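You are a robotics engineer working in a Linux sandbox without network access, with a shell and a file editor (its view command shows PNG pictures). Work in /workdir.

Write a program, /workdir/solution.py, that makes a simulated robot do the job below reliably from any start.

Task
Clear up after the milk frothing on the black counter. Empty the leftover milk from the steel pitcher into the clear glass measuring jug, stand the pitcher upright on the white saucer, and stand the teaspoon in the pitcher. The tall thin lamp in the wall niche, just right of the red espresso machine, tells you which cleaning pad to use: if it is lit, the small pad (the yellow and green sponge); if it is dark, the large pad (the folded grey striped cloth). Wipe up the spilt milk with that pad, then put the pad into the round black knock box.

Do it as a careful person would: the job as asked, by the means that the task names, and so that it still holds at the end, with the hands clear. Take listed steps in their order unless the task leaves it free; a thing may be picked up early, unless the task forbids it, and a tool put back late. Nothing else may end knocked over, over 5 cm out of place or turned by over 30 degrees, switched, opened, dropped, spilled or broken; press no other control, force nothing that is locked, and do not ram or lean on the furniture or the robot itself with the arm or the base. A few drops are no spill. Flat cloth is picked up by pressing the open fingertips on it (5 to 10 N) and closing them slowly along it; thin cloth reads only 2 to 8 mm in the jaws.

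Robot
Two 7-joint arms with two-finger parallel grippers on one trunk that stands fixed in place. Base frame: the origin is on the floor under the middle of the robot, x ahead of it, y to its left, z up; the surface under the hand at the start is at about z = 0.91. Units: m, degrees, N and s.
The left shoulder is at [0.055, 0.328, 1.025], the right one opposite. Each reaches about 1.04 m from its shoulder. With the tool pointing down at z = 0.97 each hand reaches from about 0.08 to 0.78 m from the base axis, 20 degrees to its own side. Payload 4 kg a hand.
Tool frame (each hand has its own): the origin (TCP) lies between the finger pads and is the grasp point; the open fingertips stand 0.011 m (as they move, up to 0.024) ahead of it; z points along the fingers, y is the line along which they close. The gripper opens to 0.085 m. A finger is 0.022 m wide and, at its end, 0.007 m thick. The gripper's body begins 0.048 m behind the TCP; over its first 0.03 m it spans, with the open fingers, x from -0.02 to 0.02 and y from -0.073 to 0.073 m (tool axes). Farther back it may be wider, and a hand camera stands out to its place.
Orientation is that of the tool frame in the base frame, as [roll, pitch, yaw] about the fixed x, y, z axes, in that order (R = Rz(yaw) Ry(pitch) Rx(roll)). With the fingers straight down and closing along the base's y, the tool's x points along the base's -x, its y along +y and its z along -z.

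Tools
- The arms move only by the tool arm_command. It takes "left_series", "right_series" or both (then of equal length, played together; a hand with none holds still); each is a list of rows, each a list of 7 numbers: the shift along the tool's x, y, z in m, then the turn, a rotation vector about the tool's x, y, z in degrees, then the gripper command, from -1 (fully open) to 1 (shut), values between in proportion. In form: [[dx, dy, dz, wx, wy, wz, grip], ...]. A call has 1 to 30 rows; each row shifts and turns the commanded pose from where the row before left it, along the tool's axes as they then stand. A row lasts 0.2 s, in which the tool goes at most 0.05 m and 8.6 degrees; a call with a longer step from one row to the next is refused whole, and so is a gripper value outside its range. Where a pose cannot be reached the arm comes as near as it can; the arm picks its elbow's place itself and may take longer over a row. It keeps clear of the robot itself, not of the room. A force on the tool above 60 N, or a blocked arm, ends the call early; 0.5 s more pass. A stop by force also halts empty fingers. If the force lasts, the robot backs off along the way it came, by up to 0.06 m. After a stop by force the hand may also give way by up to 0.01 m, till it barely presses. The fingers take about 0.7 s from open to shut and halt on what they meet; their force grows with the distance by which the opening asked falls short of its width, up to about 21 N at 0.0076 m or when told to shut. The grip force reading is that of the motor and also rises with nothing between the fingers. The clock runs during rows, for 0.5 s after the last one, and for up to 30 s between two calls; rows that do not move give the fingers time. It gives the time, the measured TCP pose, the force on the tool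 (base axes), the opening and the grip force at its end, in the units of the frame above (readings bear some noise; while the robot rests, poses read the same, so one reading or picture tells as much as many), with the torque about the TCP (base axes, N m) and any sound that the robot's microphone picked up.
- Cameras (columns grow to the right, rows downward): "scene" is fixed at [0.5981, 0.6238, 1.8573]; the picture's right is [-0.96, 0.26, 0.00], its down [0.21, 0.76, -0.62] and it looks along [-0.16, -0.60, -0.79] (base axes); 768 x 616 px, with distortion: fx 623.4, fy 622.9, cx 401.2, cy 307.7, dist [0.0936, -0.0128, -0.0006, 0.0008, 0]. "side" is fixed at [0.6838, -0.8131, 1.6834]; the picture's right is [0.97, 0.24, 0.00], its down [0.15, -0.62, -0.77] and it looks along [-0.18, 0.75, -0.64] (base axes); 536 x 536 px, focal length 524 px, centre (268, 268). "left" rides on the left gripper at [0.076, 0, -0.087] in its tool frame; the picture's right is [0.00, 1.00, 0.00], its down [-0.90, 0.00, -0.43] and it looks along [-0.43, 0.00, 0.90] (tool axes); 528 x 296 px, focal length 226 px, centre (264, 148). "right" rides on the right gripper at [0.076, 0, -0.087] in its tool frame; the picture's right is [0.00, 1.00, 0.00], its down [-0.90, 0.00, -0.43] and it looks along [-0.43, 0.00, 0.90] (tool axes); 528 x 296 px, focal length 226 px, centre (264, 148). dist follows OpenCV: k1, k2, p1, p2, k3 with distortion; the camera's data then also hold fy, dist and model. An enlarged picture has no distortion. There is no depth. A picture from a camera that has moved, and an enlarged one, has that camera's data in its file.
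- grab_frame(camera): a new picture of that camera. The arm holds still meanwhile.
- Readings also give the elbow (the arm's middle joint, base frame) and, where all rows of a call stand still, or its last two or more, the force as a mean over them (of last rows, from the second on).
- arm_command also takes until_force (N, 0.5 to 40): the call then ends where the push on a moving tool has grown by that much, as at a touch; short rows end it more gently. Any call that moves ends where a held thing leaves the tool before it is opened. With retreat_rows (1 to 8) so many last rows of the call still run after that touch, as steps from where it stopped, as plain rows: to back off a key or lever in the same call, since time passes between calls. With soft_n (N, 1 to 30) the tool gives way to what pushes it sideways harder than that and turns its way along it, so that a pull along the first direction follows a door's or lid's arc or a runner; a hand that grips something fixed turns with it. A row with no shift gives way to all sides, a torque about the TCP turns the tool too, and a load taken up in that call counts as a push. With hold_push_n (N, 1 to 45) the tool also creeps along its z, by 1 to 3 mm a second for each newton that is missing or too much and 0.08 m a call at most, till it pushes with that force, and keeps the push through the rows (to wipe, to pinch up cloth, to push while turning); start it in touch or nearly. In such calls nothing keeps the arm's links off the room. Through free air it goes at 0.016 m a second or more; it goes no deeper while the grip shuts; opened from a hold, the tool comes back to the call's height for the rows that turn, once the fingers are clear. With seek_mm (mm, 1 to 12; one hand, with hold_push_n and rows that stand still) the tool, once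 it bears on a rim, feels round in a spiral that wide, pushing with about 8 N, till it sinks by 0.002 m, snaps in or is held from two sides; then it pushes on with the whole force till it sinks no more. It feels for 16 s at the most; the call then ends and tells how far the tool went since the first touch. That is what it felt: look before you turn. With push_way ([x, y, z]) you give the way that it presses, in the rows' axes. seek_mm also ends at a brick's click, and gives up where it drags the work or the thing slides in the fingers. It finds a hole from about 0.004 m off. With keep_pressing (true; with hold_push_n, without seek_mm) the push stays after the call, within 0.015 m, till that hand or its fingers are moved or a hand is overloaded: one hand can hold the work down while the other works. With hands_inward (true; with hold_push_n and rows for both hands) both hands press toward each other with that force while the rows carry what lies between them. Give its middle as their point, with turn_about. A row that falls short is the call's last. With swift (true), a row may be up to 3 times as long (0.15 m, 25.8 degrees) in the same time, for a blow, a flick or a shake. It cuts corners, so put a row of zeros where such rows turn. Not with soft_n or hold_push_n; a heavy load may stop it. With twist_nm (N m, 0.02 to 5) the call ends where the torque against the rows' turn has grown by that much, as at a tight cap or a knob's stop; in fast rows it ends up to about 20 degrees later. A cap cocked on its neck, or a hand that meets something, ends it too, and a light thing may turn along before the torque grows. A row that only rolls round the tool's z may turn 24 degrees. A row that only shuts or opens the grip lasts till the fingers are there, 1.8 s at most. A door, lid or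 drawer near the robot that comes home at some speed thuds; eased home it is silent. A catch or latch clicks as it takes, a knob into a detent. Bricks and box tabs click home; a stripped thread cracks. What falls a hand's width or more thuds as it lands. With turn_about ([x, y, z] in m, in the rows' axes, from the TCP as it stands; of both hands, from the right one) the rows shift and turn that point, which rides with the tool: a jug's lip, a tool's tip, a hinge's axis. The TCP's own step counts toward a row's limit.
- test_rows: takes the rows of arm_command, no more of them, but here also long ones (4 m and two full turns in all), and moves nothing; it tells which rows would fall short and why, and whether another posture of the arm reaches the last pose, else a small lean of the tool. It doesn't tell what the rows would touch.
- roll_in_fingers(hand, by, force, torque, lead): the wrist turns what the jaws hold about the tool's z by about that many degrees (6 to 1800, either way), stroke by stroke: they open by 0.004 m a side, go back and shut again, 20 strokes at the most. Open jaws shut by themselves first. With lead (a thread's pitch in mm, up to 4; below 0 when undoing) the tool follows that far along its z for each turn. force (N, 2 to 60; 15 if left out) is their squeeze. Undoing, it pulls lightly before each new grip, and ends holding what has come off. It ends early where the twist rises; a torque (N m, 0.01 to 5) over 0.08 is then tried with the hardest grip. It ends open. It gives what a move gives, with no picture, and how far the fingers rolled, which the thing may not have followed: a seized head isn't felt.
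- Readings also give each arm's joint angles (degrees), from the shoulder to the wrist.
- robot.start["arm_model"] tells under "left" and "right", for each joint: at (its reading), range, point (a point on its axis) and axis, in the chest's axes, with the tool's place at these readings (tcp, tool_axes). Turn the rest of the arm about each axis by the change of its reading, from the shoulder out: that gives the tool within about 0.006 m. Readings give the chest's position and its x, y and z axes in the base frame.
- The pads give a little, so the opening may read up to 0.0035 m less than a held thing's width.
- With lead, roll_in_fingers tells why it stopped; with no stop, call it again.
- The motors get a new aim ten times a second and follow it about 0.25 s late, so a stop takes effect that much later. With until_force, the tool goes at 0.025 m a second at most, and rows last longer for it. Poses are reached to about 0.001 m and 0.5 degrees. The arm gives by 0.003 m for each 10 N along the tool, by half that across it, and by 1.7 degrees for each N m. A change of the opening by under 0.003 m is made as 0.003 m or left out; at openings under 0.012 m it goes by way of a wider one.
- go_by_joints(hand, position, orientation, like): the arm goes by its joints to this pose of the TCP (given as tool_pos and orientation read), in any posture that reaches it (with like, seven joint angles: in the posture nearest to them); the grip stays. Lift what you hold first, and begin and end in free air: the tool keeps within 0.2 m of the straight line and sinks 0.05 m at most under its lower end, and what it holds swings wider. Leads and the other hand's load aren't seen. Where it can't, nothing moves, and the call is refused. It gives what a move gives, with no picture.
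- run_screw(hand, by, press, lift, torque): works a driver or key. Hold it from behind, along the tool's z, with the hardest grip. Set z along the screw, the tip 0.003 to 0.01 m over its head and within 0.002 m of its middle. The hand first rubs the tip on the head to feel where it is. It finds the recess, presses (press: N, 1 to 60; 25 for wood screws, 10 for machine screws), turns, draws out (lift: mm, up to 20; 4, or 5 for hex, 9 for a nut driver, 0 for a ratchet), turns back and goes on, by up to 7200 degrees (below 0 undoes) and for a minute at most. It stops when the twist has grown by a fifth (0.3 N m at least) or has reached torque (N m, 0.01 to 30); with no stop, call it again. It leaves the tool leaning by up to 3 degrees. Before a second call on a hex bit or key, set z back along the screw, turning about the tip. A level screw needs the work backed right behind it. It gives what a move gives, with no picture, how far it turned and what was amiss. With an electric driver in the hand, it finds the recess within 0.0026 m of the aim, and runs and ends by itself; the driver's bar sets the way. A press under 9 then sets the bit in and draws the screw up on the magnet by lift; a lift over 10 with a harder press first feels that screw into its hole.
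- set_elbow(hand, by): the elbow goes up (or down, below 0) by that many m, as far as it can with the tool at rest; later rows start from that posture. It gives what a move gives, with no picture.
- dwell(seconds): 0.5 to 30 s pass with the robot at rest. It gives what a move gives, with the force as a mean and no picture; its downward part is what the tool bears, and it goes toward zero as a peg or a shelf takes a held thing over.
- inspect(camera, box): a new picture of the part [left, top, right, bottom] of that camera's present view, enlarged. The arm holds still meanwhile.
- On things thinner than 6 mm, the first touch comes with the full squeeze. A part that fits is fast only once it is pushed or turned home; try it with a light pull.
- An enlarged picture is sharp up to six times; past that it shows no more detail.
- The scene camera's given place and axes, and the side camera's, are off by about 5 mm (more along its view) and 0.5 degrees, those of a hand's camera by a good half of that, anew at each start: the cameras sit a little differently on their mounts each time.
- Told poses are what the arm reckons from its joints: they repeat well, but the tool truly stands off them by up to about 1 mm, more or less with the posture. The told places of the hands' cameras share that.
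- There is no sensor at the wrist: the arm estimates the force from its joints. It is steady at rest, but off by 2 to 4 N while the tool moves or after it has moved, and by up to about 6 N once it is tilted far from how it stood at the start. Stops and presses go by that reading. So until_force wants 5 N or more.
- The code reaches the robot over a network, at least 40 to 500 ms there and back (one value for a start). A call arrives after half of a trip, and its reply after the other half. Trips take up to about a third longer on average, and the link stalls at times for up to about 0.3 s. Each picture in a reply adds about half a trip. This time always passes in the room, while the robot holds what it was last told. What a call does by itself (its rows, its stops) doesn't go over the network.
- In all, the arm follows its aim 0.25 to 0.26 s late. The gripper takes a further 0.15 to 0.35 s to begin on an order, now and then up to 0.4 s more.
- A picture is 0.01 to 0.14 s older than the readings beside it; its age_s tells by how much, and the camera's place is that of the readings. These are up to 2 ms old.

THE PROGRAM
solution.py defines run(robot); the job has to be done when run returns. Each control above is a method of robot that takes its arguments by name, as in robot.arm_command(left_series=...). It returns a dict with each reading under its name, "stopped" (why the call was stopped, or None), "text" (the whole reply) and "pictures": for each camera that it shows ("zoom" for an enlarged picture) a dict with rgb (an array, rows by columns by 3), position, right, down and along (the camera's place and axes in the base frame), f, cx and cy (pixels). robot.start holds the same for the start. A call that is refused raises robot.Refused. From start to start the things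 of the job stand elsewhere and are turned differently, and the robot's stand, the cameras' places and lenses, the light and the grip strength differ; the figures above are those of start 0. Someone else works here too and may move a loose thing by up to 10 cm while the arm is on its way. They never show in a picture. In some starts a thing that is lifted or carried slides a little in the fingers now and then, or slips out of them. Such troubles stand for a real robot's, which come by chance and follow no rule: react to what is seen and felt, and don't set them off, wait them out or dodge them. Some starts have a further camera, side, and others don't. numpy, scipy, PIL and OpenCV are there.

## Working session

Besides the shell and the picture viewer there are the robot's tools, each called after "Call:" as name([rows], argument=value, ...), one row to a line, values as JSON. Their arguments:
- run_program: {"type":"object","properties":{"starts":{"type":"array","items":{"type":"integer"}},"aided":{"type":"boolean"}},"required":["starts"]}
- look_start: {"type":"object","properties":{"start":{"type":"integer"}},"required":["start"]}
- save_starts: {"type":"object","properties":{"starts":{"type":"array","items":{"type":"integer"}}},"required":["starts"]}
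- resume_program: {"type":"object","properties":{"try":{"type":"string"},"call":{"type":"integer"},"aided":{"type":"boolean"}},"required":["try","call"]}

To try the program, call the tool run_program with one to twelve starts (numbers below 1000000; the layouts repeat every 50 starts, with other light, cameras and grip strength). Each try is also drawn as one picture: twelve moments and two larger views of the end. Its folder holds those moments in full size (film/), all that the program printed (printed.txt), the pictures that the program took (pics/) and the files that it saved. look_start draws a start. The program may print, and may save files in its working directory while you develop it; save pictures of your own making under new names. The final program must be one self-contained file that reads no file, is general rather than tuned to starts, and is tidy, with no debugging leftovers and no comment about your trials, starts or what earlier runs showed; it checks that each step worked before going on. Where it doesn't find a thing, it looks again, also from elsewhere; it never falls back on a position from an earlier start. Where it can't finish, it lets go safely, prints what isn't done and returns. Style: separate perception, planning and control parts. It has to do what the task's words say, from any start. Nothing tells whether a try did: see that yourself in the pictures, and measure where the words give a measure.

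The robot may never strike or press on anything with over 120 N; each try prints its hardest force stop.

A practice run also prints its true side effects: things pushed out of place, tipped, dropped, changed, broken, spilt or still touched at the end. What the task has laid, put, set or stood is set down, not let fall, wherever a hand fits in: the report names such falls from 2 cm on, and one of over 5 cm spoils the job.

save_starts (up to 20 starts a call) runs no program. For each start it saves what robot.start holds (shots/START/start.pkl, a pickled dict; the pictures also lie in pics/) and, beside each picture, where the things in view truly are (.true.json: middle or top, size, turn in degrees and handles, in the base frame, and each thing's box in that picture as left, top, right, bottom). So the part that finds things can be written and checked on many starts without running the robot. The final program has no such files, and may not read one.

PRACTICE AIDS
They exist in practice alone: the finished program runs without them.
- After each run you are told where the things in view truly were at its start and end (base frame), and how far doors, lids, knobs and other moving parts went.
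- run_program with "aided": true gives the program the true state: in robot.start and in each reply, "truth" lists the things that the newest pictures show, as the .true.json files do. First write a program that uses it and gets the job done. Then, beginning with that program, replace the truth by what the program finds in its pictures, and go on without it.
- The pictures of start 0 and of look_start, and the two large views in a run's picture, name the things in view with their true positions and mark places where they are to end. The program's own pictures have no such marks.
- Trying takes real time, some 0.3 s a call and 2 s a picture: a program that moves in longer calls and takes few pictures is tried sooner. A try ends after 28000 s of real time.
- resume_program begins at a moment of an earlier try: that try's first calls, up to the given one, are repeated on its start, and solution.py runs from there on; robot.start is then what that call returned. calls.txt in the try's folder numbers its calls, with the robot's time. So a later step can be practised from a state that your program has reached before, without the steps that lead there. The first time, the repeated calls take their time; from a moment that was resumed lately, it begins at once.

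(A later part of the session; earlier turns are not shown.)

```bash
cd /workdir && cat src/40_kinematics* src/45_planner*
```

```text
# ---------------------------------------------------------------- planning: the arms and what is in their way

class Kinematics:
    """One arm's joints, from the model that the robot gives."""

    def __init__(self, start, side):
        model, chest = start["arm_model"][side], np.array(start["chest position"])
        self.rest = np.radians(model["at"])
        self.limits = np.radians(model["range"])
        self.points = np.array(model["point"]) + chest
        self.axes = np.array(model["axis"]) / np.linalg.norm(model["axis"], axis=1)[:, None]
        self.skew = np.array([np.cross(np.eye(3), axis) for axis in self.axes])
        self.skew_squared = self.skew @ self.skew
        self.tool = shift(*(model["tcp"] + chest))
        self.tool[:3, :3] = Rotation.from_matrix(np.array(model["tool_axes"]).T).as_matrix()
        self.wrist = placed(np.linalg.inv(self.tool), self.points[5])
        self.shoulder = np.array([*self.points[0, :2], self.points[1, 2]])

    def forward(self, joints):
        """The tool's pose, and a point and the axis of each joint."""
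        change = (joints - self.rest)[:, None, None]
        turns = np.eye(3) + np.sin(change) * self.skew + (1 - np.cos(change)) * self.skew_squared
        links = np.tile(np.eye(4), (7, 1, 1))
        links[:, :3, :3] = turns
        links[:, :3, 3] = self.points - np.einsum("nij,nj->ni", turns, self.points)
        for index in range(1, 7):
            links[index] = links[index - 1] @ links[index]
        points = np.einsum("nij,nj->ni", links[:, :3, :3], self.points) + links[:, :3, 3]
        return links[6] @ self.tool, points, np.einsum("nij,nj->ni", links[:, :3, :3], self.axes)

    def reach(self, joints, goal):
        """The posture at a nearby pose, by the least joint motion, as the robot itself picks it."""
        for _ in range(8):
            pose, points, axes = self.forward(joints)
            swing = goal[:3, :3] @ pose[:3, :3].T
            error = np.r_[goal[:3, 3] - pose[:3, 3], (swing - swing.T)[[2, 0, 1], [1, 2, 0]] / 2]
            if np.abs(error).max() < 1.5e-3:
                return joints
            jacobian = np.vstack([np.cross(axes, pose[:3, 3] - points).T, axes.T])
            joints = joints + jacobian.T @ np.linalg.solve(jacobian @ jacobian.T + 1e-4 * np.eye(6), error)
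        return None

    def margin(self, joints):
        """Degrees left to the nearest end of a joint; an outstretched elbow counts as one."""
        room = np.minimum(joints - self.limits[:, 0], self.limits[:, 1] - joints)
        return float(np.degrees(min(room.min(), joints[3] - np.radians(15))))

    def follow(self, joints, poses, margin=JOINT_MARGIN):
        """The postures along a path, or None where the arm cannot follow it."""
        track = []
        for pose in poses:
            following = self.reach(joints, pose)
            if following is None or np.abs(following - joints).max() > 0.45:
                return None
            if self.margin(following) < min(margin, self.margin(joints) - 0.5):
                return None
            joints = following
            track.append(joints)
        return track

    def postures(self, pose, swivels=(0, -30, 30, -60, 60)):
        """Elbow-up postures that reach a pose."""
        wrist, found = placed(pose, self.wrist), []
        for swivel in swivels:
            joints = np.radians([0, 20, swivel, 80, 0, 0, 0])
            joints[0] = self.axes[0, 2] * np.radians(heading_of(wrist - self.shoulder))
            for _ in range(25):
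                straight, points, axes = self.forward(joints)
                error = wrist - points[5]
                if np.abs(error).max() < 2e-4:
                    break
                jacobian = np.cross(axes[[0, 1, 3]], points[5] - points[[0, 1, 3]]).T
                step = jacobian.T @ np.linalg.solve(jacobian @ jacobian.T + 1e-4 * np.eye(3), error)
                joints[[0, 1, 3]] += step / max(1, np.abs(step).max() / 0.5)
            else:
                continue
            signs = np.sign((axes[4:] @ straight[:3, :3])[[0, 1, 2], [2, 1, 2]])
            roll, bend, spin = euler_zyz(straight[:3, :3].T @ pose[:3, :3])
            for angles in ((roll, bend, spin), (roll + 180, -bend, spin + 180)):
                posture = np.r_[joints[:4], signs * np.radians(wrapped(np.array(angles)))]
                if self.margin(posture) >= JOINT_MARGIN:
                    found.append(posture)
        return found

    def link_balls(self, joints):
        """The upper arm and the forearm as balls (rows of x, y, z and radius), with room to spare."""
        points = self.forward(joints)[1]
        shares = np.array([0.0, 0.25, 0.5, 0.75])[:, None]
        centres = np.vstack([points[3] + shares * (points[5] - points[3]), points[3] + shares[1:3] * (points[1] - points[3])])
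        return np.c_[centres, [0.075, 0.07, 0.06, 0.055, 0.065, 0.065]]

    def limbs(self, joints, opening):
        """The arm, the hand and its fingers as chains of balls that cover them in a picture."""
        tool, points, _ = self.forward(joints)
        half, tip = opening / 2, tip_reach(opening)
        arm = np.c_[[points[0] - [0, 0, 0.3], points[1], points[3], points[5], placed(tool, (0, 0, -0.11))], [0.055] * 4 + [0.042]]
        parts = [[(0.078, 0, -0.10, 0.03), (0.055, 0, -0.15, 0.05), (-0.038, 0, -0.103, 0.026)]]
        parts += [[(0, side * (half + 0.004), tip - 0.006, 0.012), (0, side * (half + 0.008), tip - 0.04, 0.015),
                   (0, side * (0.04 + 0.3 * half), -0.06, 0.022), (0, 0, -0.06, 0.02)] for side in (1, -1)]
        return [arm] + [shape_at(tool, np.array(part)) for part in parts]


def euler_zyz(matrix):
    roll = np.arctan2(matrix[1, 2], matrix[0, 2])
    rest = Rotation.from_euler("z", -roll).as_matrix() @ matrix
    return np.degrees([roll, np.arctan2(rest[0, 2], rest[2, 2]), np.arctan2(rest[1, 0], rest[1, 1])])


def tip_reach(opening):
    """How far the fingertips stand ahead of the tool's origin."""
    return 0.024 - 0.013 * (opening / FULL_OPENING) ** 2


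def hand_shape(opening):
    """The hand as balls in the tool's axes; the four of the fingertips come first."""
    half, tip = opening / 2, tip_reach(opening)
    pairs = [(0.0, half + 0.003, tip - 0.009, 0.009), (0.0, half + 0.005, tip - 0.027, 0.012),
             (0.0, half + 0.014, tip - 0.051, 0.019), (0.0, 0.044 + 0.3 * half, -0.078, 0.020),
             (0.0, 0.018, -0.075, 0.023), (0.055, 0.026, -0.152, 0.026)]
    middle = [(0.078, 0.0, -0.100, 0.026), (-0.038, 0.0, -0.103, 0.024), (0.0, 0.0, -0.309, 0.055)]
    middle += [(0.0, 0.0, back, 0.041) for back in (-0.125, -0.165, -0.205, -0.25)]
    return np.array([(x, side * y, z, radius) for x, y, z, radius in pairs for side in (1, -1)] + middle)


def shape_at(pose, shape):
    return np.c_[placed(pose, shape[:, :3]), shape[:, 3]]


@dataclass
class Space:
    """What stands on and about the counter: upright cylinders (x, y, radius, top), boxes and balls."""
    cylinders: list
    boxes: list
    balls: np.ndarray

    def clearance(self, balls):
        centres = balls[:, None, :3]
        x, y, radius, top = np.array(self.cylinders).T
        beyond = np.stack([np.hypot(centres[..., 0] - x, centres[..., 1] - y) - radius, centres[..., 2] - top], -1)
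        low, high = np.array(self.boxes).transpose(1, 0, 2)
        gaps = [signed_distance(beyond), signed_distance(np.maximum(low - centres, centres - high)),
                np.linalg.norm(centres - self.balls[:, :3], axis=-1) - self.balls[:, 3]]
        return float((np.hstack(gaps) - balls[:, 3:]).min())

    def hand_clearance(self, poses, shape):
        """The least gap round a hand on its way; only its fingertips and its load may meet the counter."""
        balls = np.array([shape_at(pose, shape) for pose in poses])
        body = balls[:, 4:len(hand_shape(0))]
        return min(self.clearance(balls.reshape(-1, 4)), (body[..., 2] - body[..., 3]).min() - TOP)

    def link_clearance(self, kinematics, track):
        balls = np.vstack([kinematics.link_balls(joints) for joints in track])
        return min(self.clearance(balls), (balls[:, 2] - balls[:, 3]).min() - TOP)


def signed_distance(beyond):
    return np.linalg.norm(np.maximum(beyond, 0), axis=-1) + np.minimum(beyond.max(-1), 0)


# ---------------------------------------------------------------- planning: the choice of motions

@dataclass
class Option:
    """One way to do a step: the tool's path, how little it is liked, and what the step needs to know of it."""
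    path: list
    cost: float = 0.0
    detail: object = None


@dataclass
class Plan:
    """An option that the arm can follow; the postures of `route` lead to its path, and `end` is the last on it."""
    option: Option
    cost: float
    route: list
    end: np.ndarray


@dataclass
class Planner:
    """Chooses among options by playing them through with one arm.

    On the route, `shape` (the hand and its load) keeps clear of all of `space`; on the path itself,
    `work_shape` keeps clear of `work_space`, which leaves out what the step is meant to touch.
    Where `upright` is given, that axis of the tool stays pointing up on the route. The route is at most
    `detour` longer than the straight line. The path stays feasible if it turns out to lie off by `reserve`.
    """
    kinematics: Kinematics
    shape: np.ndarray
    space: Space
    work_shape: np.ndarray
    work_space: Space
    upright: np.ndarray
    detour: float
    reserve: float

    def tightness(self, path):
        """How near the hand comes to what it should miss on a path; infinite where it cannot go there."""
        wrists = np.array([placed(pose, self.kinematics.wrist) for pose in path])
        spans = np.linalg.norm(wrists - self.kinematics.shoulder, axis=1)
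        if spans.min() < WRIST_SPAN[0] or spans.max() > WRIST_SPAN[1] - self.reserve:
            return np.inf
        least = 0.002 + self.reserve / 8
        if self.work_space.hand_clearance(path, self.work_shape) < least:
            return np.inf
        gap = min(self.work_space.hand_clearance(traced(path), self.work_shape), self.space.hand_clearance(path[:1], self.shape))
        return 2 * shortfall(gap, 0.015) if gap > least else np.inf

    def strain(self, track):
        """How near the joints come to their ends, the wrist to straight and the links to the room."""
        if track is None:
            return np.inf
        gap = self.work_space.link_clearance(self.kinematics, track[::2] + track[-1:])
        margin = min(self.kinematics.margin(joints) for joints in track)
        bend = np.degrees(min(abs(joints[5]) for joints in track))
        return shortfall(gap, 0.1) + shortfall(margin, 25) + shortfall(bend, 25) if gap > 0.01 else np.inf

    def ends(self, joints, option):
        """Plans for an option that have only their first posture for a route."""
        cost = option.cost + self.tightness(option.path)
        if not np.isfinite(cost):
            return
        poses = traced(option.path)
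        for posture in self.kinematics.postures(poses[0]):
            track = self.kinematics.follow(posture, poses, JOINT_MARGIN + 300 * self.reserve)
            travel = 0.2 * np.abs(posture - joints).max() + 0.12 * abs(posture[2]) + 0.08 * abs(posture[4])
            total = cost + travel + self.strain(track)
            if np.isfinite(total):
                yield Plan(option, total, [posture], track[-1])

    def plans(self, joints, options):
        """Plans from a posture, in about the order of their worth."""
        options, pending = sorted(options, key=lambda option: option.cost), []
        for option, bound in zip(options, [later.cost + 0.6 for later in options[1:]] + [np.inf]):
            pending = sorted([*pending, *self.ends(joints, option)], key=lambda plan: plan.cost)
            while pending and pending[0].cost <= bound:
                plan = pending.pop(0)
                route = self.route(joints, plan.route[0])
                if route:
                    yield replace(plan, route=route)

    def plan(self, joints, options):
        return next(self.plans(joints, options), None)

    def can_follow(self, joints, path):
        """Whether the tool can go straight on from a posture through the poses of a path."""
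        poses = traced([self.kinematics.forward(joints)[0]] + path)[1:]
        return self.work_space.hand_clearance(poses[2:] or poses, self.work_shape) > -0.002 \
            and np.isfinite(self.strain(self.kinematics.follow(joints, poses, margin=1.5)))

    def gap(self, track):
        """The least room round arm, hand and load in these postures; none where the load would tilt."""
        poses = [self.kinematics.forward(joints)[0] for joints in track]
        if self.upright is not None and min(pose[2, :3] @ self.upright for pose in poses) < np.cos(np.radians(18)):
            return -1.0
        lowest = min((balls[:, 2] - balls[:, 3]).min() for balls in (shape_at(pose, self.shape) for pose in poses))
        return min(self.space.hand_clearance(poses, self.shape), lowest - TOP, self.space.link_clearance(self.kinematics, track))

    def route(self, start, goal):
        """Postures to pass on the way from one to another, or None."""
        wanted = np.clip(0.8 * self.gap([start, goal]), 0.002, 0.035)
        for detour in self.detours(start, goal):
            if all(via is not None and self.gap([via]) > wanted for via in detour):
                legs = list(zip([start] + detour, detour + [goal]))
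                tracks = (np.linspace(a, b, 2 + int(np.abs(b - a).max() / 0.09)) for a, b in legs)
                if self.excess(legs) < self.detour and all(self.gap(track) >= wanted for track in tracks):
                    return [hop for leg in legs for hop in self.hops(*leg)]
        return None

    def places(self, start, goal):
        """Where the tool passes as the joints go evenly from one posture to another."""
        return np.array([self.kinematics.forward(joints)[0][:3, 3] for joints in np.linspace(start, goal, 9)])

    def excess(self, legs):
        """By how much the tool's way over some legs is longer than the straight line."""
        places = np.vstack([self.places(*leg) for leg in legs])
        return np.linalg.norm(np.diff(places, axis=0), axis=1).sum() - np.linalg.norm(places[-1] - places[0])

    def detours(self, start, goal):
        """Lists of postures that a route might pass, the plainest first."""
        yield []
        level = min(self.kinematics.forward(joints)[0][2, 3] for joints in (start, goal))
        for shares, rise in itertools.product(((0.5,), (0.2, 0.5, 0.8)), (0.04, 0.1, 0.18)):
            yield [self.raised(start + share * (goal - start), level + rise) for share in shares]
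        random = np.random.default_rng(0)
        limits = self.kinematics.limits + np.radians([15, -15])
        for spread in np.linspace(0.1, 0.8, 50):
            via = start + random.uniform(0.3, 0.7) * (goal - start) + spread * random.normal(size=7) * (0.8, 0.6, 0.6, 0.8, 1, 1, 1)
            yield [self.raised(np.clip(via, limits[:, 0], limits[:, 1]), level + 0.1)]

    def raised(self, joints, height):
        """A nearby posture with the tool at that height or more, over the counter, and the load upright; or None."""
        pose = self.kinematics.forward(joints)[0]
        goal = pose.copy()
        goal[[0, 2], 3] = np.maximum(goal[[0, 2], 3], (0.3, height))
        if self.upright is not None:
            goal[:3, :3] = Rotation.align_vectors([(0, 0, 1)], [pose[:3, :3] @ self.upright])[0].as_matrix() @ pose[:3, :3]
        track = self.kinematics.follow(joints, subdivided([pose, goal], 0.04, 10))
        return track[-1] if track else None

    def hops(self, start, goal):
        """Cuts a move by the joints into parts in which the tool keeps near the straight line."""
        places = self.places(start, goal)
        strays = np.linalg.norm(places - np.linspace(places[0], places[-1], 9), axis=1).max()
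        if strays < 0.14 and places[:, 2].min() > min(places[0, 2], places[-1, 2]) - 0.03:
            return [goal]
        middle = (start + goal) / 2
        return self.hops(start, middle) + self.hops(middle, goal)


def traced(path):
    """The poses at which a path is checked."""
    return path[:1] + (subdivided(path, 0.025, 8) if len(path) > 1 else [])


def shortfall(value, wanted):
    return max(0.0, 1 - value / wanted) ** 2
```

```bash
cd /workdir && cat src/50_ways*
```

```text
# ---------------------------------------------------------------- planning: the ways to do each step

@dataclass(frozen=True)
class Pinch:
    """The fingers' opening before a grip, the opening asked of them, and the range that they read in it."""
    spread: float
    squeeze: float
    reads: tuple


PINCHES = {
    "pitcher": Pinch(0.026, 0.0, (0.003, 0.012)),
    "pitcher's neck": Pinch(FULL_OPENING, 0.0, (0.05, 0.078)),
    "spoon": Pinch(0.03, 0.0, (0.002, 0.014)),
    "sponge": Pinch(FULL_OPENING, 0.03, (0.012, 0.05)),
    "cloth": Pinch(FULL_OPENING, 0.0, (0.0015, 0.03)),
}


def ring(radius, height, thickness):
    return np.c_[arc(radius), np.tile((height, thickness), (49, 1))]


# Balls round each thing that is carried, in its own axes.
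BALLS = {
    "pitcher": np.array([(0, 0, 0.025, 0.046), (0, 0, 0.07, 0.042), (-0.05, 0, 0.065, 0.03)]),
    "spoon": np.array([(x, 0, 0.007, 0.016) for x in np.linspace(-0.056, 0.056, 5)]),
    "sponge": np.array([(x, y, 0.015, 0.024) for x in (-0.029, 0, 0.029) for y in (-0.014, 0.014)]),
    "cloth": np.array([(0, 0, -0.005, 0.06)]),
}

# What a hand that reaches into a thing has to miss, as balls in that thing's axes.
WALLS = {
    "pitcher": np.vstack([ring(0.032, 0.095, 0.002), (-0.047, 0, 0.084, 0.011), (-0.061, 0, 0.076, 0.011), (0, 0, 0.04, 0.045)]),
    "knock box": np.vstack([ring(0.0675, height, 0.003) for height in (0.117, 0.1, 0.083, 0.066)]
                           + [[(x, 0, 0.1, 0.009) for x in np.linspace(-0.06, 0.06, 17)]]),
}


def furniture(machine):
    """Boxes round what is fixed in the room, by their low and high corners."""
    if machine is None:
        return [((0.2, -3, 0), (3, 3, TOP + 0.13))] + furniture(MACHINE_KEEP_OUT)
    x, y = machine
    return [((x - 0.015, y - 0.02, 0), (3, 3, 1.45)),               # the espresso machine
            ((x - 0.05, y - 0.04, 1.29), (3, 3, 1.45)),             # its knobs
            ((x - 0.125, y + 0.125, 0), (3, 3, 1.45)),              # the handles of its filters
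            ((x - 0.01, y - 0.105, 1.105), (x + 0.06, y, 1.29)),    # its steam wand
            ((x + 0.165, -3, 0), (3, 3, 1.005)),                    # the row of tools by the wall
            ((x + 0.075, -3, 1.36), (3, 3, 3)),                     # the screen
            ((x + 0.32, -3, 0), (3, 3, 3))]                         # the wall


def watching(side):
    """Poses out of the way, from which the hand's camera overlooks the counter."""
    sign = 1 if side == "left" else -1
    return [Option([tool_pose((0.40, sign * (0.37 + aside), 1.33), -15 * sign, 45 + steeper)], 5 * abs(aside) + 0.02 * steeper)
            for aside, steeper in itertools.product((0, 0.05, -0.05), (0, 15))]


def facing_lamp(attempt):
    """Poses from which the left hand's camera looks past the espresso machine into the niche."""
    point = np.array([0.45, 0.27, 1.28]) + attempt * np.array([0.03, -0.07, -0.01])
    return [Option([tool_pose(point, 25 + 4 * attempt, descent, False)], descent - 45) for descent in (45, 50)]


def overlooking(point, attempt):
    """Poses from which a hand's camera looks down on a point, from another side at each attempt."""
    liked = (30, -60)[attempt % 2] * np.sign(point[1])
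    for heading, descent, span in itertools.product(range(-100, 101, 20), (25, 40, 55, 70), (0.27, 0.42, 0.58)):
        cost = 0.006 * abs(heading - liked) + 0.01 * abs(descent - 55) + span
        yield Option([tool_pose(point, heading, descent) @ shift(z=-span)], cost)


def low_grip(x, height, descent, opening, camera_ahead):
    """A grip that points along a thing's x axis and has the fingertips' lowest corner at (x, 0, height)."""
    return tool_pose((x, 0, height), 0, descent, camera_ahead) @ shift(0.011 if camera_ahead else -0.011, 0, -tip_reach(opening))


def grips(name):
    """The tool's poses in a thing's own axes by which it can be taken, each with its cost."""
    if name == "pitcher":                       # by the handle's strap, which leans a little; it hangs on the inner finger
        strap = shift(-0.068, 0, 0.0695) @ turn("y", 6)
        return [(strap @ tool_pose((0, 0, -0.0002 * descent), side, descent) @ shift(z=0.003), 0.03 * (descent - 10))
                for side, descent in itertools.product((90, -90), (10, 17, 24, 30))]
    if name == "spoon":                         # by the handle, pointing toward the bowl
        return [(low_grip(-0.033, 0.0, descent, 0.0, ahead), 0.02 * abs(descent - 70))
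                for descent, ahead in itertools.product((80, 70, 60), (True, False))]
    if name == "sponge":                        # across its width, behind the middle
        return [(turn("z", end) @ low_grip(-0.014, 0.004, descent, PINCHES[name].squeeze, ahead), 0.02 * (descent - 35) + 0.2 * (not ahead))
                for end, descent, ahead in itertools.product((0, 180), (35, 45, 55, 65), (True, False))]
    return [(tool_pose((0, 0, 0.02), heading, 90), 0.0) for heading in (90, -90)]


def makeshift_grips(name):
    """Grips from above, which serve only to shunt a thing to a handier place."""
    if name == "pitcher":                       # by the neck, clear of spout and handle
        return [(tool_pose((0, 0, 0.087), end + skew, descent, ahead), 0.005 * (abs(skew) + abs(descent - 75)))
                for end, skew, descent, ahead in itertools.product((0, 180), (0, -35, 35), (55, 70, 90), (True, False))]
    x, height = (-0.033, 0.0) if name == "spoon" else (-0.01, 0.004)
    return [(low_grip(x + 0.02 * (descent > 90), height, descent, PINCHES[name].squeeze, ahead), 0.01 * abs(descent - 85))
            for descent, ahead in itertools.product((45, 60, 75, 90, 105, 120, 135), (True, False))]


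def standoff(name, pose):
    """Where the hand is before it goes in to a grip."""
    rise, back = (0.0, 0.085) if name == "pitcher" else (0.06, 0.04)
    return shift(z=rise) @ pose @ shift(z=-back)


def taking(name, choice, thing, _):
    """In to one of a choice of grips, and up."""
    for grip, cost in choice:
        pose = thing.pose @ grip
        yield Option([standoff(name, pose), pose, shift(z=0.14 if name == "pitcher" else 0.11) @ pose], cost, grip)


def shunting(name, spots, thing, _):
    """In to a makeshift grip, just over the counter to one of some spots, and out."""
    for (grip, cost), spot in itertools.product(makeshift_grips(name), spots):
        carry = [shift(z=SKIM) @ pose @ grip for pose in between(thing.pose, spot.pose, np.linspace(0, 1, 5))]
        yield Option([standoff(name, thing.pose @ grip), thing.pose @ grip, *carry, standoff(name, spot.pose @ grip)], cost, grip)


def pouring(jug, grip):
    """The pitcher tips about its lip, which comes down over the middle of the jug."""
    for heading in range(0, 360, 15):
        lip = jug.place[:2] - 0.012 * unit(heading)
        heights = jug.place[2] + 0.112 + np.interp(POUR_TILTS, (0, 45, 90, 120), (0.135, 0.08, 0.055, 0.05))
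        poses = [shift(*lip, height) @ turn("z", heading) @ turn("y", tilt) @ shift(-0.038, 0, -0.095) @ grip
                 for tilt, height in zip(POUR_TILTS, heights)]
        yield Option(poses + poses[-2::-1])


def standing(spots, grip):
    """Down onto one of some spots, and back out along the fingers."""
    for spot in spots:
        near = shift(z=SKIM) @ spot.pose @ grip
        yield Option([shift(z=0.1) @ near, near, near @ shift(z=-0.085)])


def onto_saucer(saucer, grip):
    return standing([Sighting(saucer.place + (0, 0, SAUCER_WELL), yaw, 0.0) for yaw in range(0, 360, 15)], grip)


def into_pitcher(pitcher, grip):
    """The spoon goes in bowl first, till it is just over the bottom; then the fingers draw back."""
    for heading, lean in itertools.product(range(0, 360, 20), (0, 8, 16)):
        axes = shift(*pitcher.place) @ turn("z", heading)
        spoon = shift(z=0.060) @ turn("y", 90 - lean) @ shift(-0.02, 0, -0.008) @ grip
        above = shift(-0.05 * np.sin(np.radians(lean)), 0, 0.13) @ spoon
        yield Option([axes @ above, axes @ spoon, shift(z=0.02) @ axes @ spoon @ shift(z=-0.06)], 0.01 * abs(lean - 8))


def wiping(spill, grip):
    """Down on the middle of the milk, to and fro across it in lanes, and up."""
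    for heading, (margin, cost) in itertools.product(range(0, 360, 15), ((0.02, 0.0), (0.005, 0.5), (-0.01, 1.0))):
        local = spill @ turn("z", heading)[:2, :2]
        low, high = local.min(0), local.max(0)
        middle, (along, across) = (low + high) / 2, np.maximum((high - low) / 2 + (margin, margin - 0.025), (0.02, 0.008))
        lanes = np.linspace(-across, across, max(3, int(np.ceil(across / 0.015)) + 1))
        strokes = [(way * end * along, lane) for lane, way in zip(lanes, itertools.cycle((1, -1))) for end in (-1, 1)]
        poses = [turn("z", heading) @ shift(*(middle + stop), TOP) @ grip for stop in [(0, 0)] + strokes + [(0, 0)]]
        yield Option([shift(z=0.08) @ poses[0]] + poses + [shift(z=0.14) @ poses[-1]], cost)


@functools.cache
def sponge_slots():
    """Where the sponge fits, on end, between the knock box's bar and its wall: its poses over and in it, and a cost."""
    edges = np.array([(x, y, z) for x in np.linspace(-0.045, 0.045, 13) for y in (-0.03, 0.03) for z in (0, 0.029)])
    slots = []
    for side, twist, lean, sway in itertools.product((1, -1), (0, -12, 12), (0, 12, 24), (0, -12, 12, -24, 24)):
        gap = turn("z", 90) @ shift(side * 0.031, 0, 0.105) @ turn("z", twist) @ turn("y", side * lean)
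        on_end = turn("x", sway) @ turn("y", 90) @ shift(z=-0.0145)
        room = np.inf
        for depth in np.arange(-0.042, 0.045, 0.007):
            x, y, z = placed(gap @ shift(z=-depth) @ on_end, edges).T
            room = min(room, np.where(z < 0.12, 0.065 - np.hypot(x, y), np.inf).min(), np.hypot(y, z - 0.1).min() - 0.009)
            if room > -0.002 and depth > -0.025:
                cost = 15 * (0.045 - depth) + 0.008 * (abs(sway) + abs(twist) + lean) + shortfall(room, 0.006)
                slots.append((gap @ shift(z=0.11) @ on_end, gap @ shift(z=-depth) @ on_end, cost))
    return slots


def sponge_into_box(box, grip):
    """The sponge goes in far end first, as far down as the fingers reach."""
    held = turn("z", 180 * (grip[0, 2] < 0)) @ grip
    for axes in (box.pose, box.pose @ turn("z", 180)):
        for above, inside, cost in sponge_slots():
            yield Option([axes @ pose @ held for pose in (above, inside, above)], cost)


def cloth_into_box(box, _):
    """The cloth hangs from the fingertips, which dip in between the bar and the wall."""
    for end, side, lean, sway, depth in itertools.product((0, 180), (1, -1), (0, -15, 15), (0, -20, 20, -40, 40), (0.03, 0.02, 0.01)):
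        tips = box.pose @ turn("z", end) @ shift(0, side * 0.035, 0.12 - depth) @ turn("x", lean) @ turn("y", sway)
        inside = tips @ tool_pose((0, 0, tip_reach(0)), 0, 90)
        above = shift(z=0.1 + depth) @ inside
        yield Option([above, inside, above], 15 * (0.03 - depth) + 0.015 * abs(lean) + 0.01 * abs(sway))


@dataclass
class Load:
    """What a hand holds, the tool's pose in that thing's axes, and how the fingers are set."""
    name: str
    grip: np.ndarray
    pinch: Pinch = None

    @property
    def balls(self):
        return shape_at(np.linalg.inv(self.grip), BALLS[self.name])


@dataclass
class Errand:
    """A move at a thing: its ways for a place and a grip, and the fingers' widest opening on them.

    The hand and its load keep clear of the target, or they "touch" it, or reach "into" it.
    """
    target: str
    ways: object
    opening: float
    contact: str = None


POUR = Errand("jug", pouring, 0.01)
ONTO_SAUCER = Errand("saucer", onto_saucer, PINCHES["pitcher"].spread, "touch")
INTO_PITCHER = Errand("pitcher", into_pitcher, 0.025, "into")
WIPE = Errand("spill", wiping, 0.03, "touch")
INTO_BOX = {"sponge": Errand("knock box", sponge_into_box, 0.07, "into"), "cloth": Errand("knock box", cloth_into_box, 0.03, "into")}


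def fetching(name, choice):
    return Errand(name, functools.partial(taking, name, choice), PINCHES[name].spread, "touch")


def laden(load, opening):
    """A hand and what it holds, as balls in the tool's axes."""
    return np.vstack([hand_shape(opening), load.balls]) if load else hand_shape(opening)


class Foresight:
    """Plans errands among the things as they were last seen."""

    def __init__(self, scene, arms):
        self.scene, self.arms = scene, arms
        self.reserve = 0.008                    # for what may turn out otherwise by the time of a later errand

    def space(self, arm, without=(), walls=np.zeros((0, 4))):
        other = next(other for other in self.arms if other is not arm)
        limbs = np.vstack([other.kinematics.link_balls(other.joints), shape_at(other.pose, laden(other.load, FULL_OPENING))])
        return Space(TRUNK + self.scene.cylinders(without), furniture(self.scene.machine), np.vstack([limbs + (0, 0, 0, 0.03), walls]))

    def planner(self, arm, load, errand=None, reserve=0.0):
        opening, contact = (errand.opening, errand.contact) if errand else (FULL_OPENING, None)
        shape, carried = laden(load, opening if load else FULL_OPENING), [load.name] if load else []
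        space = self.space(arm, carried)
        if contact == "touch":
            work = laden(load, opening), self.space(arm, carried + [errand.target])
        elif contact == "into":
            walls = shape_at(self.scene.things[errand.target].pose, WALLS[errand.target])
            work = hand_shape(opening), self.space(arm, carried + [errand.target], walls)
        else:
            work = shape, space
        upright = load.grip[2, :3] if load and load.name == "pitcher" else None
        return Planner(arm.kinematics, shape, space, *work, upright, 1.2 if upright is None else 0.45, reserve)

    def plans(self, arm, joints, load, errand, reserve=0.0):
        place = self.scene.spill if errand is WIPE else self.scene.things.get(errand.target)
        return self.planner(arm, load, errand, reserve).plans(joints, errand.ways(place, load and load.grip))

    def cost_after(self, arm, joints, load, errands):
        """The cost of doing errands one after another; infinite where one of them cannot be done."""
        cost = 0.0
        for errand in errands:
            plan = next(self.plans(arm, joints, load, errand, self.reserve), None)
            if plan is None:
                return np.inf
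            cost, joints = cost + plan.cost, plan.end
        return cost

    def viewpoints(self, arm, point, attempt):
        """Poses that overlook a point; those in which nothing stands in the line of sight are liked best."""
        space, options = self.space(arm), list(overlooking(point, attempt))
        for option in options:
            line = np.linspace(placed(option.path[0], HAND_CAMERA), point, 20)
            line = line[np.linalg.norm(line - point, axis=1) > 0.15]
            option.cost += shortfall(space.clearance(np.c_[line, np.zeros(len(line))]), 0.03)
        return options

    def grasp(self, errand, sequel):
        """The arm and the plan for taking a thing such that the errands of `sequel` can follow, or None."""
        thing, found = self.scene.things[errand.target], []
        for arm in sorted(self.arms, key=lambda arm: distance(arm.kinematics.shoulder, thing.place)):
            tried = {}
            for plan in self.plans(arm, arm.joints, None, errand):
                costs = tried.setdefault(id(plan.option), [])
                if len(costs) < 2 and not np.isfinite(costs).any():
                    costs.append(plan.cost + self.cost_after(arm, plan.end, Load(errand.target, plan.option.detail), sequel))
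                    found += [(costs[-1], arm, plan)] if np.isfinite(costs[-1]) else []
                if len(found) >= 3 or len(tried) > 12:
                    break
            if found:
                return min(found, key=lambda entry: entry[0])[1:]
        return None

    def shunt(self, name, sequel, pinch):
        """The errand of moving a thing along the counter to where it can well be taken for `sequel`."""
        def within_reach(spot):
            gaps = [space.clearance(shape_at(pose, BALLS[name])) for pose in between(thing.pose, spot.pose, np.linspace(0, 1, 12))]
            return min(gaps) > min(0.008, gaps[0] - 0.002)

        def handy(spot):
            later = copy.copy(self)
            later.scene = copy.copy(self.scene)
            later.scene.things = {**self.scene.things, name: spot}
            return later.grasp(fetching(name, [entry for entry in grips(name) if entry[1] < 0.3]), sequel)

        thing = self.scene.things[name]
        arm = nearest(self.arms, thing.place)
        space = self.space(arm, [name, "spill"])
        spots = filter(handy, itertools.islice(filter(within_reach, self.free_spots(arm, name, thing.place)), 60))
        return Errand(name, functools.partial(shunting, name, list(itertools.islice(spots, 4))), pinch.spread, "touch")

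    def aside(self, arm):
        """The errand of setting the load down on the open counter."""
        spots = self.free_spots(arm, arm.load.name, arm.pose[:3, 3])[:60]
        return Errand(None, lambda _, grip: standing(spots, grip), arm.load.pinch.spread)

    def free_spots(self, arm, name, near):
        """Spots with room round them; those that are handy for an arm and near a point come first."""
        space, shoulder, spots = self.space(arm, [name]), arm.kinematics.shoulder, []
        pointing = heading_of(grips(name)[0][0][:2, 2]) if name != "cloth" else 0
        edge = self.scene.open_counter()[0][0]
        for x, y in itertools.product(np.arange(edge + 0.1, edge + 0.46, 0.05), np.arange(-0.55, 0.46, 0.05)):
            reach = distance((x, y), shoulder)
            room = space.clearance(np.array([(x, y, TOP, LOOKS[name].size)]))
            for slant in (0, 180, -40, 40, 140, 220) if room > 0.01 else ():
                yaw = heading_of(np.array((x, y)) - shoulder[:2]) - pointing + slant
                cost = abs(reach - 0.55) + 0.2 * shortfall(room, 0.1) + 0.001 * abs(wrapped(2 * slant)) / 2
                spots.append((cost + distance((x, y), near), Sighting(np.array([x, y, TOP]), yaw, 0.0)))
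        return [spot for _, spot in sorted(spots, key=lambda entry: entry[0])]


def nearest(arms, point):
    return min(arms, key=lambda arm: distance(arm.kinematics.shoulder, point))
```

```bash
cd /workdir && cat src/60_control* src/70_job*
```

```text
# ---------------------------------------------------------------- control

class Trouble(Exception):
    """A step did not go as planned."""


class NoWay(Trouble):
    """No motion was found for a step."""


class Refusal(Trouble):
    """The robot did not take a call."""


class Link:
    """The robot and its latest readings."""

    def __init__(self, robot):
        self.robot, self.readings = robot, robot.start

    def call(self, control, **arguments):
        try:
            reply = getattr(self.robot, control)(**arguments)
        except self.robot.Refused as refusal:
            raise Refusal(f"{control} was refused: {refusal}") from None
        if "time" in reply:
            self.readings = reply
        return reply


class Arm:
    """Moves one arm and its gripper."""

    def __init__(self, link, side):
        self.link, self.side = link, side
        self.kinematics = Kinematics(link.robot.start, side)
        self.grip = -1.0
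        self.load = None
        self.trail = []                         # the poses by which the hand has gone in among the things

    def reading(self, name):
        return np.array(self.link.readings[f"{self.side}_{name}"])

    @property
    def pose(self):
        pose = shift(*self.reading("tool_pos"))
        pose[:3, :3] = Rotation.from_euler("xyz", self.reading("orientation"), degrees=True).as_matrix()
        return pose

    @property
    def joints(self):
        return np.radians(self.reading("joint angles"))

    @property
    def opening(self):
        return float(self.reading("opening"))

    @property
    def load_pose(self):
        return self.pose @ np.linalg.inv(self.load.grip)

    def holds(self):
        """Whether the fingers still bear on the load."""
        low, high = self.load.pinch.reads
        return low < self.opening < high and self.reading("grasp_force") > 2.5

    def limbs(self):
        """Chains of balls that cover the arm and its load in a picture."""
        load = [shape_at(self.pose, self.load.balls)] if self.load else []
        return self.kinematics.limbs(self.joints, self.opening) + load

    def send(self, rows, **options):
        """Plays rows, as many calls as they take; gives the reason if they were stopped."""
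        calls = -(-len(rows) // MAX_ROWS)
        for part in np.array_split(np.array(rows, float), calls):
            stopped = self.link.call("arm_command", **{f"{self.side}_series": part.tolist()}, **options)["stopped"]
            if stopped:
                return stopped
        return None

    def rows(self, waypoints, pace):
        poses = [self.pose] + subdivided([self.pose] + list(waypoints), *pace, eased=True)
        steps = [np.linalg.inv(a) @ b for a, b in zip(poses, poses[1:])]
        return [[*step[:3, 3], *Rotation.from_matrix(step[:3, :3]).as_rotvec(degrees=True), self.grip] for step in steps]

    def move(self, waypoints, pace=BRISK):
        """Takes the tool through the waypoints and checks that it has arrived."""
        stopped = self.send(self.rows(waypoints, pace))
        way, angle = separation(self.pose, waypoints[-1])
        if stopped or way > 0.012 or angle > 4:
            raise Trouble(stopped or f"the {self.side} hand fell short")

    def feel(self, goal, force=6.0, pace=CREEP):
        """Goes toward a pose until the hand meets something; tells whether it did."""
        return self.send(self.rows([goal], pace), until_force=force) is not None

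    def slide(self, waypoints, force, pace=GENTLE):
        """Goes along the waypoints while bearing down on the counter."""
        down = self.pose[:3, :3].T @ [0, 0, -1]
        stopped = self.send(self.rows(waypoints, pace), hold_push_n=force, push_way=down.tolist())
        if stopped:
            raise Trouble(stopped)

    def set_opening(self, opening, rows=1, **options):
        """Drives the fingers to an opening, over so many rows."""
        goal = float(np.clip(1 - 2 * opening / FULL_OPENING, -1, 1))
        if goal != self.grip:
            steps = list(np.linspace(self.grip, goal, rows + 1)[1:]) + [goal, goal]
            self.grip = goal
            self.send([[0, 0, 0, 0, 0, 0, grip] for grip in steps], **options)

    def take_posture(self, joints, splits=4):
        """Goes by the joints, in shorter hops where the robot will not make a long one."""
        pose = self.kinematics.forward(joints)[0]
        angles = Rotation.from_matrix(pose[:3, :3]).as_euler("xyz", degrees=True)
        try:
            reply = self.link.call("go_by_joints", hand=self.side, position=pose[:3, 3].tolist(),
                                   orientation=angles.tolist(), like=np.degrees(joints).tolist())
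        except Refusal:
            if not splits:
                raise
            self.take_posture((self.joints + joints) / 2, splits - 1)
            self.take_posture(joints, splits - 1)
            return
        if reply["stopped"] or np.abs(self.joints - joints).max() > np.radians(25):
            raise Trouble(reply["stopped"] or f"the {self.side} arm took another posture")

    def lead_in(self, plan):
        """Brings the arm to the first pose of a plan."""
        for joints in plan.route:
            if np.abs(joints - self.joints).max() > 0.02:
                self.take_posture(joints)

    def back_out(self):
        """Returns along the trail."""
        if self.trail:
            here = np.argmin([np.dot(separation(self.pose, pose), (1, 0.002)) for pose in self.trail])
            trail, self.trail = self.trail[max(here - 1, 0)::-1], []
            self.move(trail, GENTLE)


class Worker:
    """Both arms and the cameras: takes things, brings them somewhere and puts them down."""

    def __init__(self, robot):
        self.link = Link(robot)
        self.left, self.right = self.arms = [Arm(self.link, side) for side in SIDES]
        self.eyes = Eyes(self.link, self.arms)
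        self.scene = Scene(self.eyes)
        self.foresight = Foresight(self.scene, self.arms)

    def holder(self, name):
        return next((arm for arm in self.arms if arm.load and arm.load.name == name), None)

    def others(self, arm):
        return [other for other in self.arms if other is not arm]

    def go(self, arm, options):
        """Takes an arm through free air to the best of some poses; tells whether there was a way."""
        if np.dot(separation(arm.pose, options[0].path[0]), (1, 0.002)) < 0.02:
            return True
        plan = self.foresight.planner(arm, arm.load).plan(arm.joints, options)
        if plan:
            arm.lead_in(plan)
        return plan is not None

    def stand_by(self, arm):
        """Takes an arm out of the way, first straight up if it is hemmed in."""
        if not self.go(arm, watching(arm.side)):
            arm.move([shift(z=0.06) @ arm.pose], GENTLE)
            if not self.go(arm, watching(arm.side)):
                raise Trouble(f"the {arm.side} arm has no free way back")

    def look_for(self, look, points, idle):
        """What a look finds; where that is nothing, an idle arm's camera helps, over one point after another."""
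        found = look()
        for attempt, point in enumerate(points):
            arm = nearest(idle, point)
            if not found and self.go(arm, self.foresight.viewpoints(arm, np.array(point), attempt)):
                found = look()
                self.stand_by(arm)
        return found

    def locate(self, name, idle):
        """Sights a thing, near where it was or else anywhere."""
        known = self.scene.things.get(name)
        found = known and self.look_for(lambda: self.scene.sight(name, known), [known.place] * 2, idle)
        found = found or self.look_for(lambda: self.scene.sight(name), LOOKOUTS, idle)
        if not found:
            raise Trouble(f"the {name} is not to be seen")
        return found

    def approach(self, errand, choose):
        """Leads a hand to the start of an errand, and on after the target if that has been moved.

        `choose` gives the arm and its plan. Gives the arm and the path, fitted to a last look at the target.
        """
        for _ in range(4):
            before, chosen = self.scene.things[errand.target], choose()
            if chosen is None:
                raise NoWay(f"no arm has a way to the {errand.target}")
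            arm, plan = chosen
            self.stand_by(*self.others(arm))
            arm.lead_in(plan)
            after = self.locate(errand.target, self.others(arm))
            if after.agrees_with(before, LOOKS[errand.target]):
                path = [after.pose @ np.linalg.inv(before.pose) @ pose for pose in plan.option.path]
                if self.foresight.planner(arm, arm.load, errand).can_follow(arm.joints, path):
                    return arm, path
        raise Trouble(f"the hand does not get to the {errand.target}")

    def bring(self, arm, errand):
        """Carries the load to the start of an errand; gives the path from there on."""
        def choose():
            plan = next(self.foresight.plans(arm, arm.joints, arm.load, errand), None)
            return plan and (arm, plan)

        path = self.approach(errand, choose)[1]
        self.check_hold(arm)
        return path

    def take(self, name, sequel):
        """Takes a thing such that the errands of `sequel` can be done, if need be from a handier place; gives the arm."""
        arm = self.holder(name)
        if arm:
            return arm
        for needed in [name] + [errand.target for errand in sequel if errand is not WIPE]:
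            if needed not in self.scene.things or not self.scene.things[needed].score:
                self.locate(needed, self.arms)
        try:
            return self.pick_up(name, sequel)
        except NoWay:
            self.shunt(name, sequel)
            return self.pick_up(name, sequel)

    def pick_up(self, name, sequel):
        arm, (_, lifted) = self.seize(fetching(name, grips(name)), sequel, PINCHES[name])
        arm.trail = []
        arm.move([lifted], GENTLE)
        self.check_hold(arm)
        return arm

    def shunt(self, name, sequel):
        """Moves a thing along the counter to where it can be picked up."""
        pinch = PINCHES["pitcher's neck" if name == "pitcher" else name]
        arm, (_, *carry, away) = self.seize(self.foresight.shunt(name, sequel, pinch), [], pinch)
        arm.trail = []
        arm.move(carry, GENTLE)
        self.put_down(arm, (carry[-1], carry[-1], away))

    def seize(self, errand, sequel, pinch):
        """Closes a hand on the target of an errand; gives the arm and the path from the grip on."""
        name = errand.target
        arm, (start, pose, *rest) = self.approach(errand, lambda: self.foresight.grasp(errand, sequel))
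        arm.trail = [start, pose]
        arm.move([start], GENTLE)
        arm.set_opening(pinch.spread)
        self.close_on(arm, name, pose, pinch.squeeze)
        arm.load = Load(name, np.linalg.inv(self.scene.things[name].pose) @ arm.pose, pinch)
        self.scene.remove(name)
        self.check_hold(arm)
        return arm, [pose, *rest]

    @staticmethod
    def close_on(arm, name, pose, squeeze):
        if name == "spoon":
            arm.move([shift(z=0.007) @ pose], GENTLE)
            if not arm.feel(shift(z=-0.012) @ pose):
                raise Trouble("the fingers did not meet the counter")
            arm.move([shift(z=0.002) @ arm.pose], CREEP)
            arm.set_opening(squeeze, rows=3)
        elif name == "cloth":
            arm.move([shift(z=0.012) @ pose], GENTLE)
            if not arm.feel(shift(z=-0.02) @ pose):
                raise Trouble("the fingers did not meet the cloth")
            arm.set_opening(squeeze, rows=15, hold_push_n=7)
        else:
            arm.move([pose], GENTLE)
            arm.set_opening(squeeze, rows=3)

    @staticmethod
    def check_hold(arm):
        if not arm.holds():
            raise Trouble(f"the {arm.load.name} is not in the fingers")

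    def check_place(self, name):
        if name and self.scene.has_moved(name):
            raise Trouble(f"the {name} has been moved")

    def release(self, arm, opening, way_out):
        """Opens the fingers, draws them off and takes the arm out of the way."""
        arm.set_opening(opening, rows=3)
        arm.load, arm.trail = None, [way_out, arm.pose]
        arm.back_out()
        arm.set_opening(FULL_OPENING)
        self.stand_by(arm)

    def put_down(self, arm, path, onto=None):
        """Lowers the load till it stands, on the counter or `onto` a thing, and lets go."""
        above, near, away = path
        name, arm.trail = arm.load.name, [above, near]
        arm.move([above, shift(z=0.008) @ near], GENTLE)
        if not arm.feel(shift(z=-0.03) @ near, pace=(0.003, 2)):
            raise Trouble(f"the {name} did not come to stand")
        self.check_hold(arm)
        self.check_place(onto)
        self.scene.expect(name, arm.load_pose)
        self.release(arm, arm.load.pinch.spread, arm.pose @ np.linalg.inv(near) @ away)

    def put_aside(self, arm):
        """Sets the load down on a free part of the counter."""
        plan = next(self.foresight.plans(arm, arm.joints, arm.load, self.foresight.aside(arm)), None)
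        if plan is None:
            raise NoWay(f"there is no free place for the {arm.load.name}")
        arm.lead_in(plan)
        self.put_down(arm, plan.option.path)

    def stow(self, name, errand):
        """Lowers a thing into the target of an errand and lets go of it there, unless that is done."""
        if name in self.scene.stowed:
            return
        arm = self.take(name, [errand])
        above, inside, away = self.bring(arm, errand)
        arm.trail = [above, inside]
        arm.move([above, between(above, inside, [0.15])[0]], GENTLE)
        arm.feel(inside)
        if arm.holds():
            self.check_place(errand.target)
            if separation(arm.pose, inside)[0] > 0.015:
                raise Trouble(f"the {name} does not go into the {errand.target}")
        self.scene.stowed.add(name)
        self.release(arm, errand.opening, arm.pose @ np.linalg.inv(inside) @ away)

    def recover(self, keep_load):
        """Gets the hands clear after a step has gone wrong, and looks where everything is."""
        for arm in self.arms:
            if arm.load and not arm.holds():
                self.scene.expect(arm.load.name, arm.load_pose)
                arm.set_opening(arm.load.pinch.spread)
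                arm.load = None
            arm.back_out()
            if arm.load and not (keep_load and arm.load.pinch is PINCHES[arm.load.name]):
                self.put_aside(arm)
            if not arm.load:
                arm.set_opening(FULL_OPENING)
                self.stand_by(arm)
        if self.scene.machine is not None:
            self.scene.survey(self.eyes.views())


# ---------------------------------------------------------------- the job

class Job:
    """The steps in their order. Each ends with a check, and can be taken up again after it has gone wrong."""

    def __init__(self, robot):
        self.worker = Worker(robot)
        self.eyes, self.scene = self.worker.eyes, self.worker.scene
        self.pad = None

    def look_round(self):
        """Reads the lamp, sets the cameras right and finds the things."""
        worker, lit, views = self.worker, None, list(self.eyes.first)
        for attempt in range(3):
            if (lit is None or self.scene.machine is None) and worker.go(worker.left, facing_lamp(attempt)):
                views.append(self.eyes.view("left"))
                lit = read_lamp(self.eyes.close_up(views[-1], LAMP_NICHE, 0.22))
                self.scene.machine = find_machine(views[-1:])
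        if lit is None or self.scene.machine is None:
            raise Trouble("the lamp beside the espresso machine is not to be seen")
        self.pad = "sponge" if lit else "cloth"
        for arm in worker.arms:
            worker.stand_by(arm)
        overview = self.eyes.views()
        self.eyes.mounts = calibrate(views + overview)
        self.scene.survey(overview)
        self.scene.find_spill()

    def empty_pitcher(self):
        worker = self.worker
        arm = worker.take("pitcher", [POUR, ONTO_SAUCER])
        arm.trail = worker.bring(arm, POUR)[:len(POUR_TILTS)]
        arm.move(arm.trail[:4], GENTLE)
        worker.check_place("jug")
        arm.move(arm.trail[4:], (0.01, 2))
        worker.link.call("dwell", seconds=2.0)
        arm.back_out()
        worker.check_hold(arm)
        milky = functools.partial(self.scene.shows_inside, "jug", lightness, 0.012, 0.03, 0.25)
        if not worker.look_for(milky, [self.scene.things["jug"].place] * 2, worker.others(arm)):
            raise Trouble("no milk shows in the jug")

    def stand_pitcher(self):
        worker = self.worker
        arm = worker.take("pitcher", [ONTO_SAUCER])
        worker.put_down(arm, worker.bring(arm, ONTO_SAUCER), "saucer")
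        saucer, pitcher = (worker.locate(name, worker.arms) for name in ("saucer", "pitcher"))
        if not pitcher.is_near(saucer):
            raise Trouble("the pitcher does not stand in the middle of the saucer")

    def stand_spoon(self):
        self.worker.stow("spoon", INTO_PITCHER)
        pitcher = self.worker.locate("pitcher", self.worker.arms)
        fallen = self.scene.sight("spoon", replace(pitcher, place=np.r_[pitcher.place[:2], TOP]))
        if fallen:
            self.scene.expect("spoon", fallen.pose)
            raise Trouble("the spoon lies beside the pitcher")

    def wipe_up(self):
        worker = self.worker
        if not len(self.scene.spill) and not worker.look_for(self.scene.find_spill, LOOKOUTS, worker.arms):
            raise Trouble("the spilt milk is not to be seen")
        self.scene.find_spill()
        arm = worker.take(self.pad, [WIPE, INTO_BOX[self.pad]])
        self.scene.survey(self.eyes.views())
        plan = next(worker.foresight.plans(arm, arm.joints, arm.load, WIPE), None)
        if plan is None:
            raise NoWay("the pad does not reach the milk")
        arm.lead_in(plan)
        above, down, *strokes, lifted = plan.option.path
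        arm.trail = [above, down]
        arm.move([above, shift(z=0.012) @ down], GENTLE)
        if not arm.feel(shift(z=-0.015) @ down):
            raise Trouble("the pad did not meet the counter")
        sag = shift(z=arm.pose[2, 3] - down[2, 3])
        arm.slide([sag @ pose for pose in strokes], 6)
        arm.trail = [lifted, down]
        arm.back_out()
        worker.check_hold(arm)
        if not worker.look_for(self.scene.is_wiped, [np.r_[self.scene.spill.mean(0), TOP]], worker.others(arm)):
            raise Trouble("milk is left on the counter")

    def bin_pad(self):
        worker = self.worker
        worker.stow(self.pad, INTO_BOX[self.pad])
        box = worker.locate("knock box", worker.arms)
        binned = functools.partial(self.scene.shows_inside, "knock box", PAD_TINTS[self.pad], 0.095, 0.062, 0.04)
        if not worker.look_for(binned, [box.place + (0, 0, 0.1)] * 2, worker.arms):
            self.scene.expect(self.pad, box.pose)
            raise Trouble(f"the {self.pad} does not show in the knock box")

    def attempt(self, step):
        """Tries a step till it has worked; tells whether it has."""
        troubles = []
        while len(troubles) < ATTEMPTS:
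            try:
                if troubles:
                    self.worker.recover(keep_load=len(troubles) % 2 and not isinstance(troubles[-1], NoWay))
                step()
                return True
            except Trouble as trouble:
                print(f"{step.__name__}: {trouble}")
                troubles.append(trouble)
        return False

    def let_go(self):
        self.worker.recover(keep_load=False)

    def run(self):
        steps = {"read the lamp": self.look_round,
                 "empty the pitcher into the jug": self.empty_pitcher,
                 "stand the pitcher on the saucer": self.stand_pitcher,
                 "stand the teaspoon in the pitcher": self.stand_spoon,
                 "wipe up the spilt milk": self.wipe_up,
                 "put the pad into the knock box": self.bin_pad}
        for index, step in enumerate(steps.values()):
            if not self.attempt(step):
                self.attempt(self.let_go)
                print("Not done:", "; ".join(list(steps)[index:]))
                return
        print("All done.")


def run(robot):
    Job(robot).run()
```

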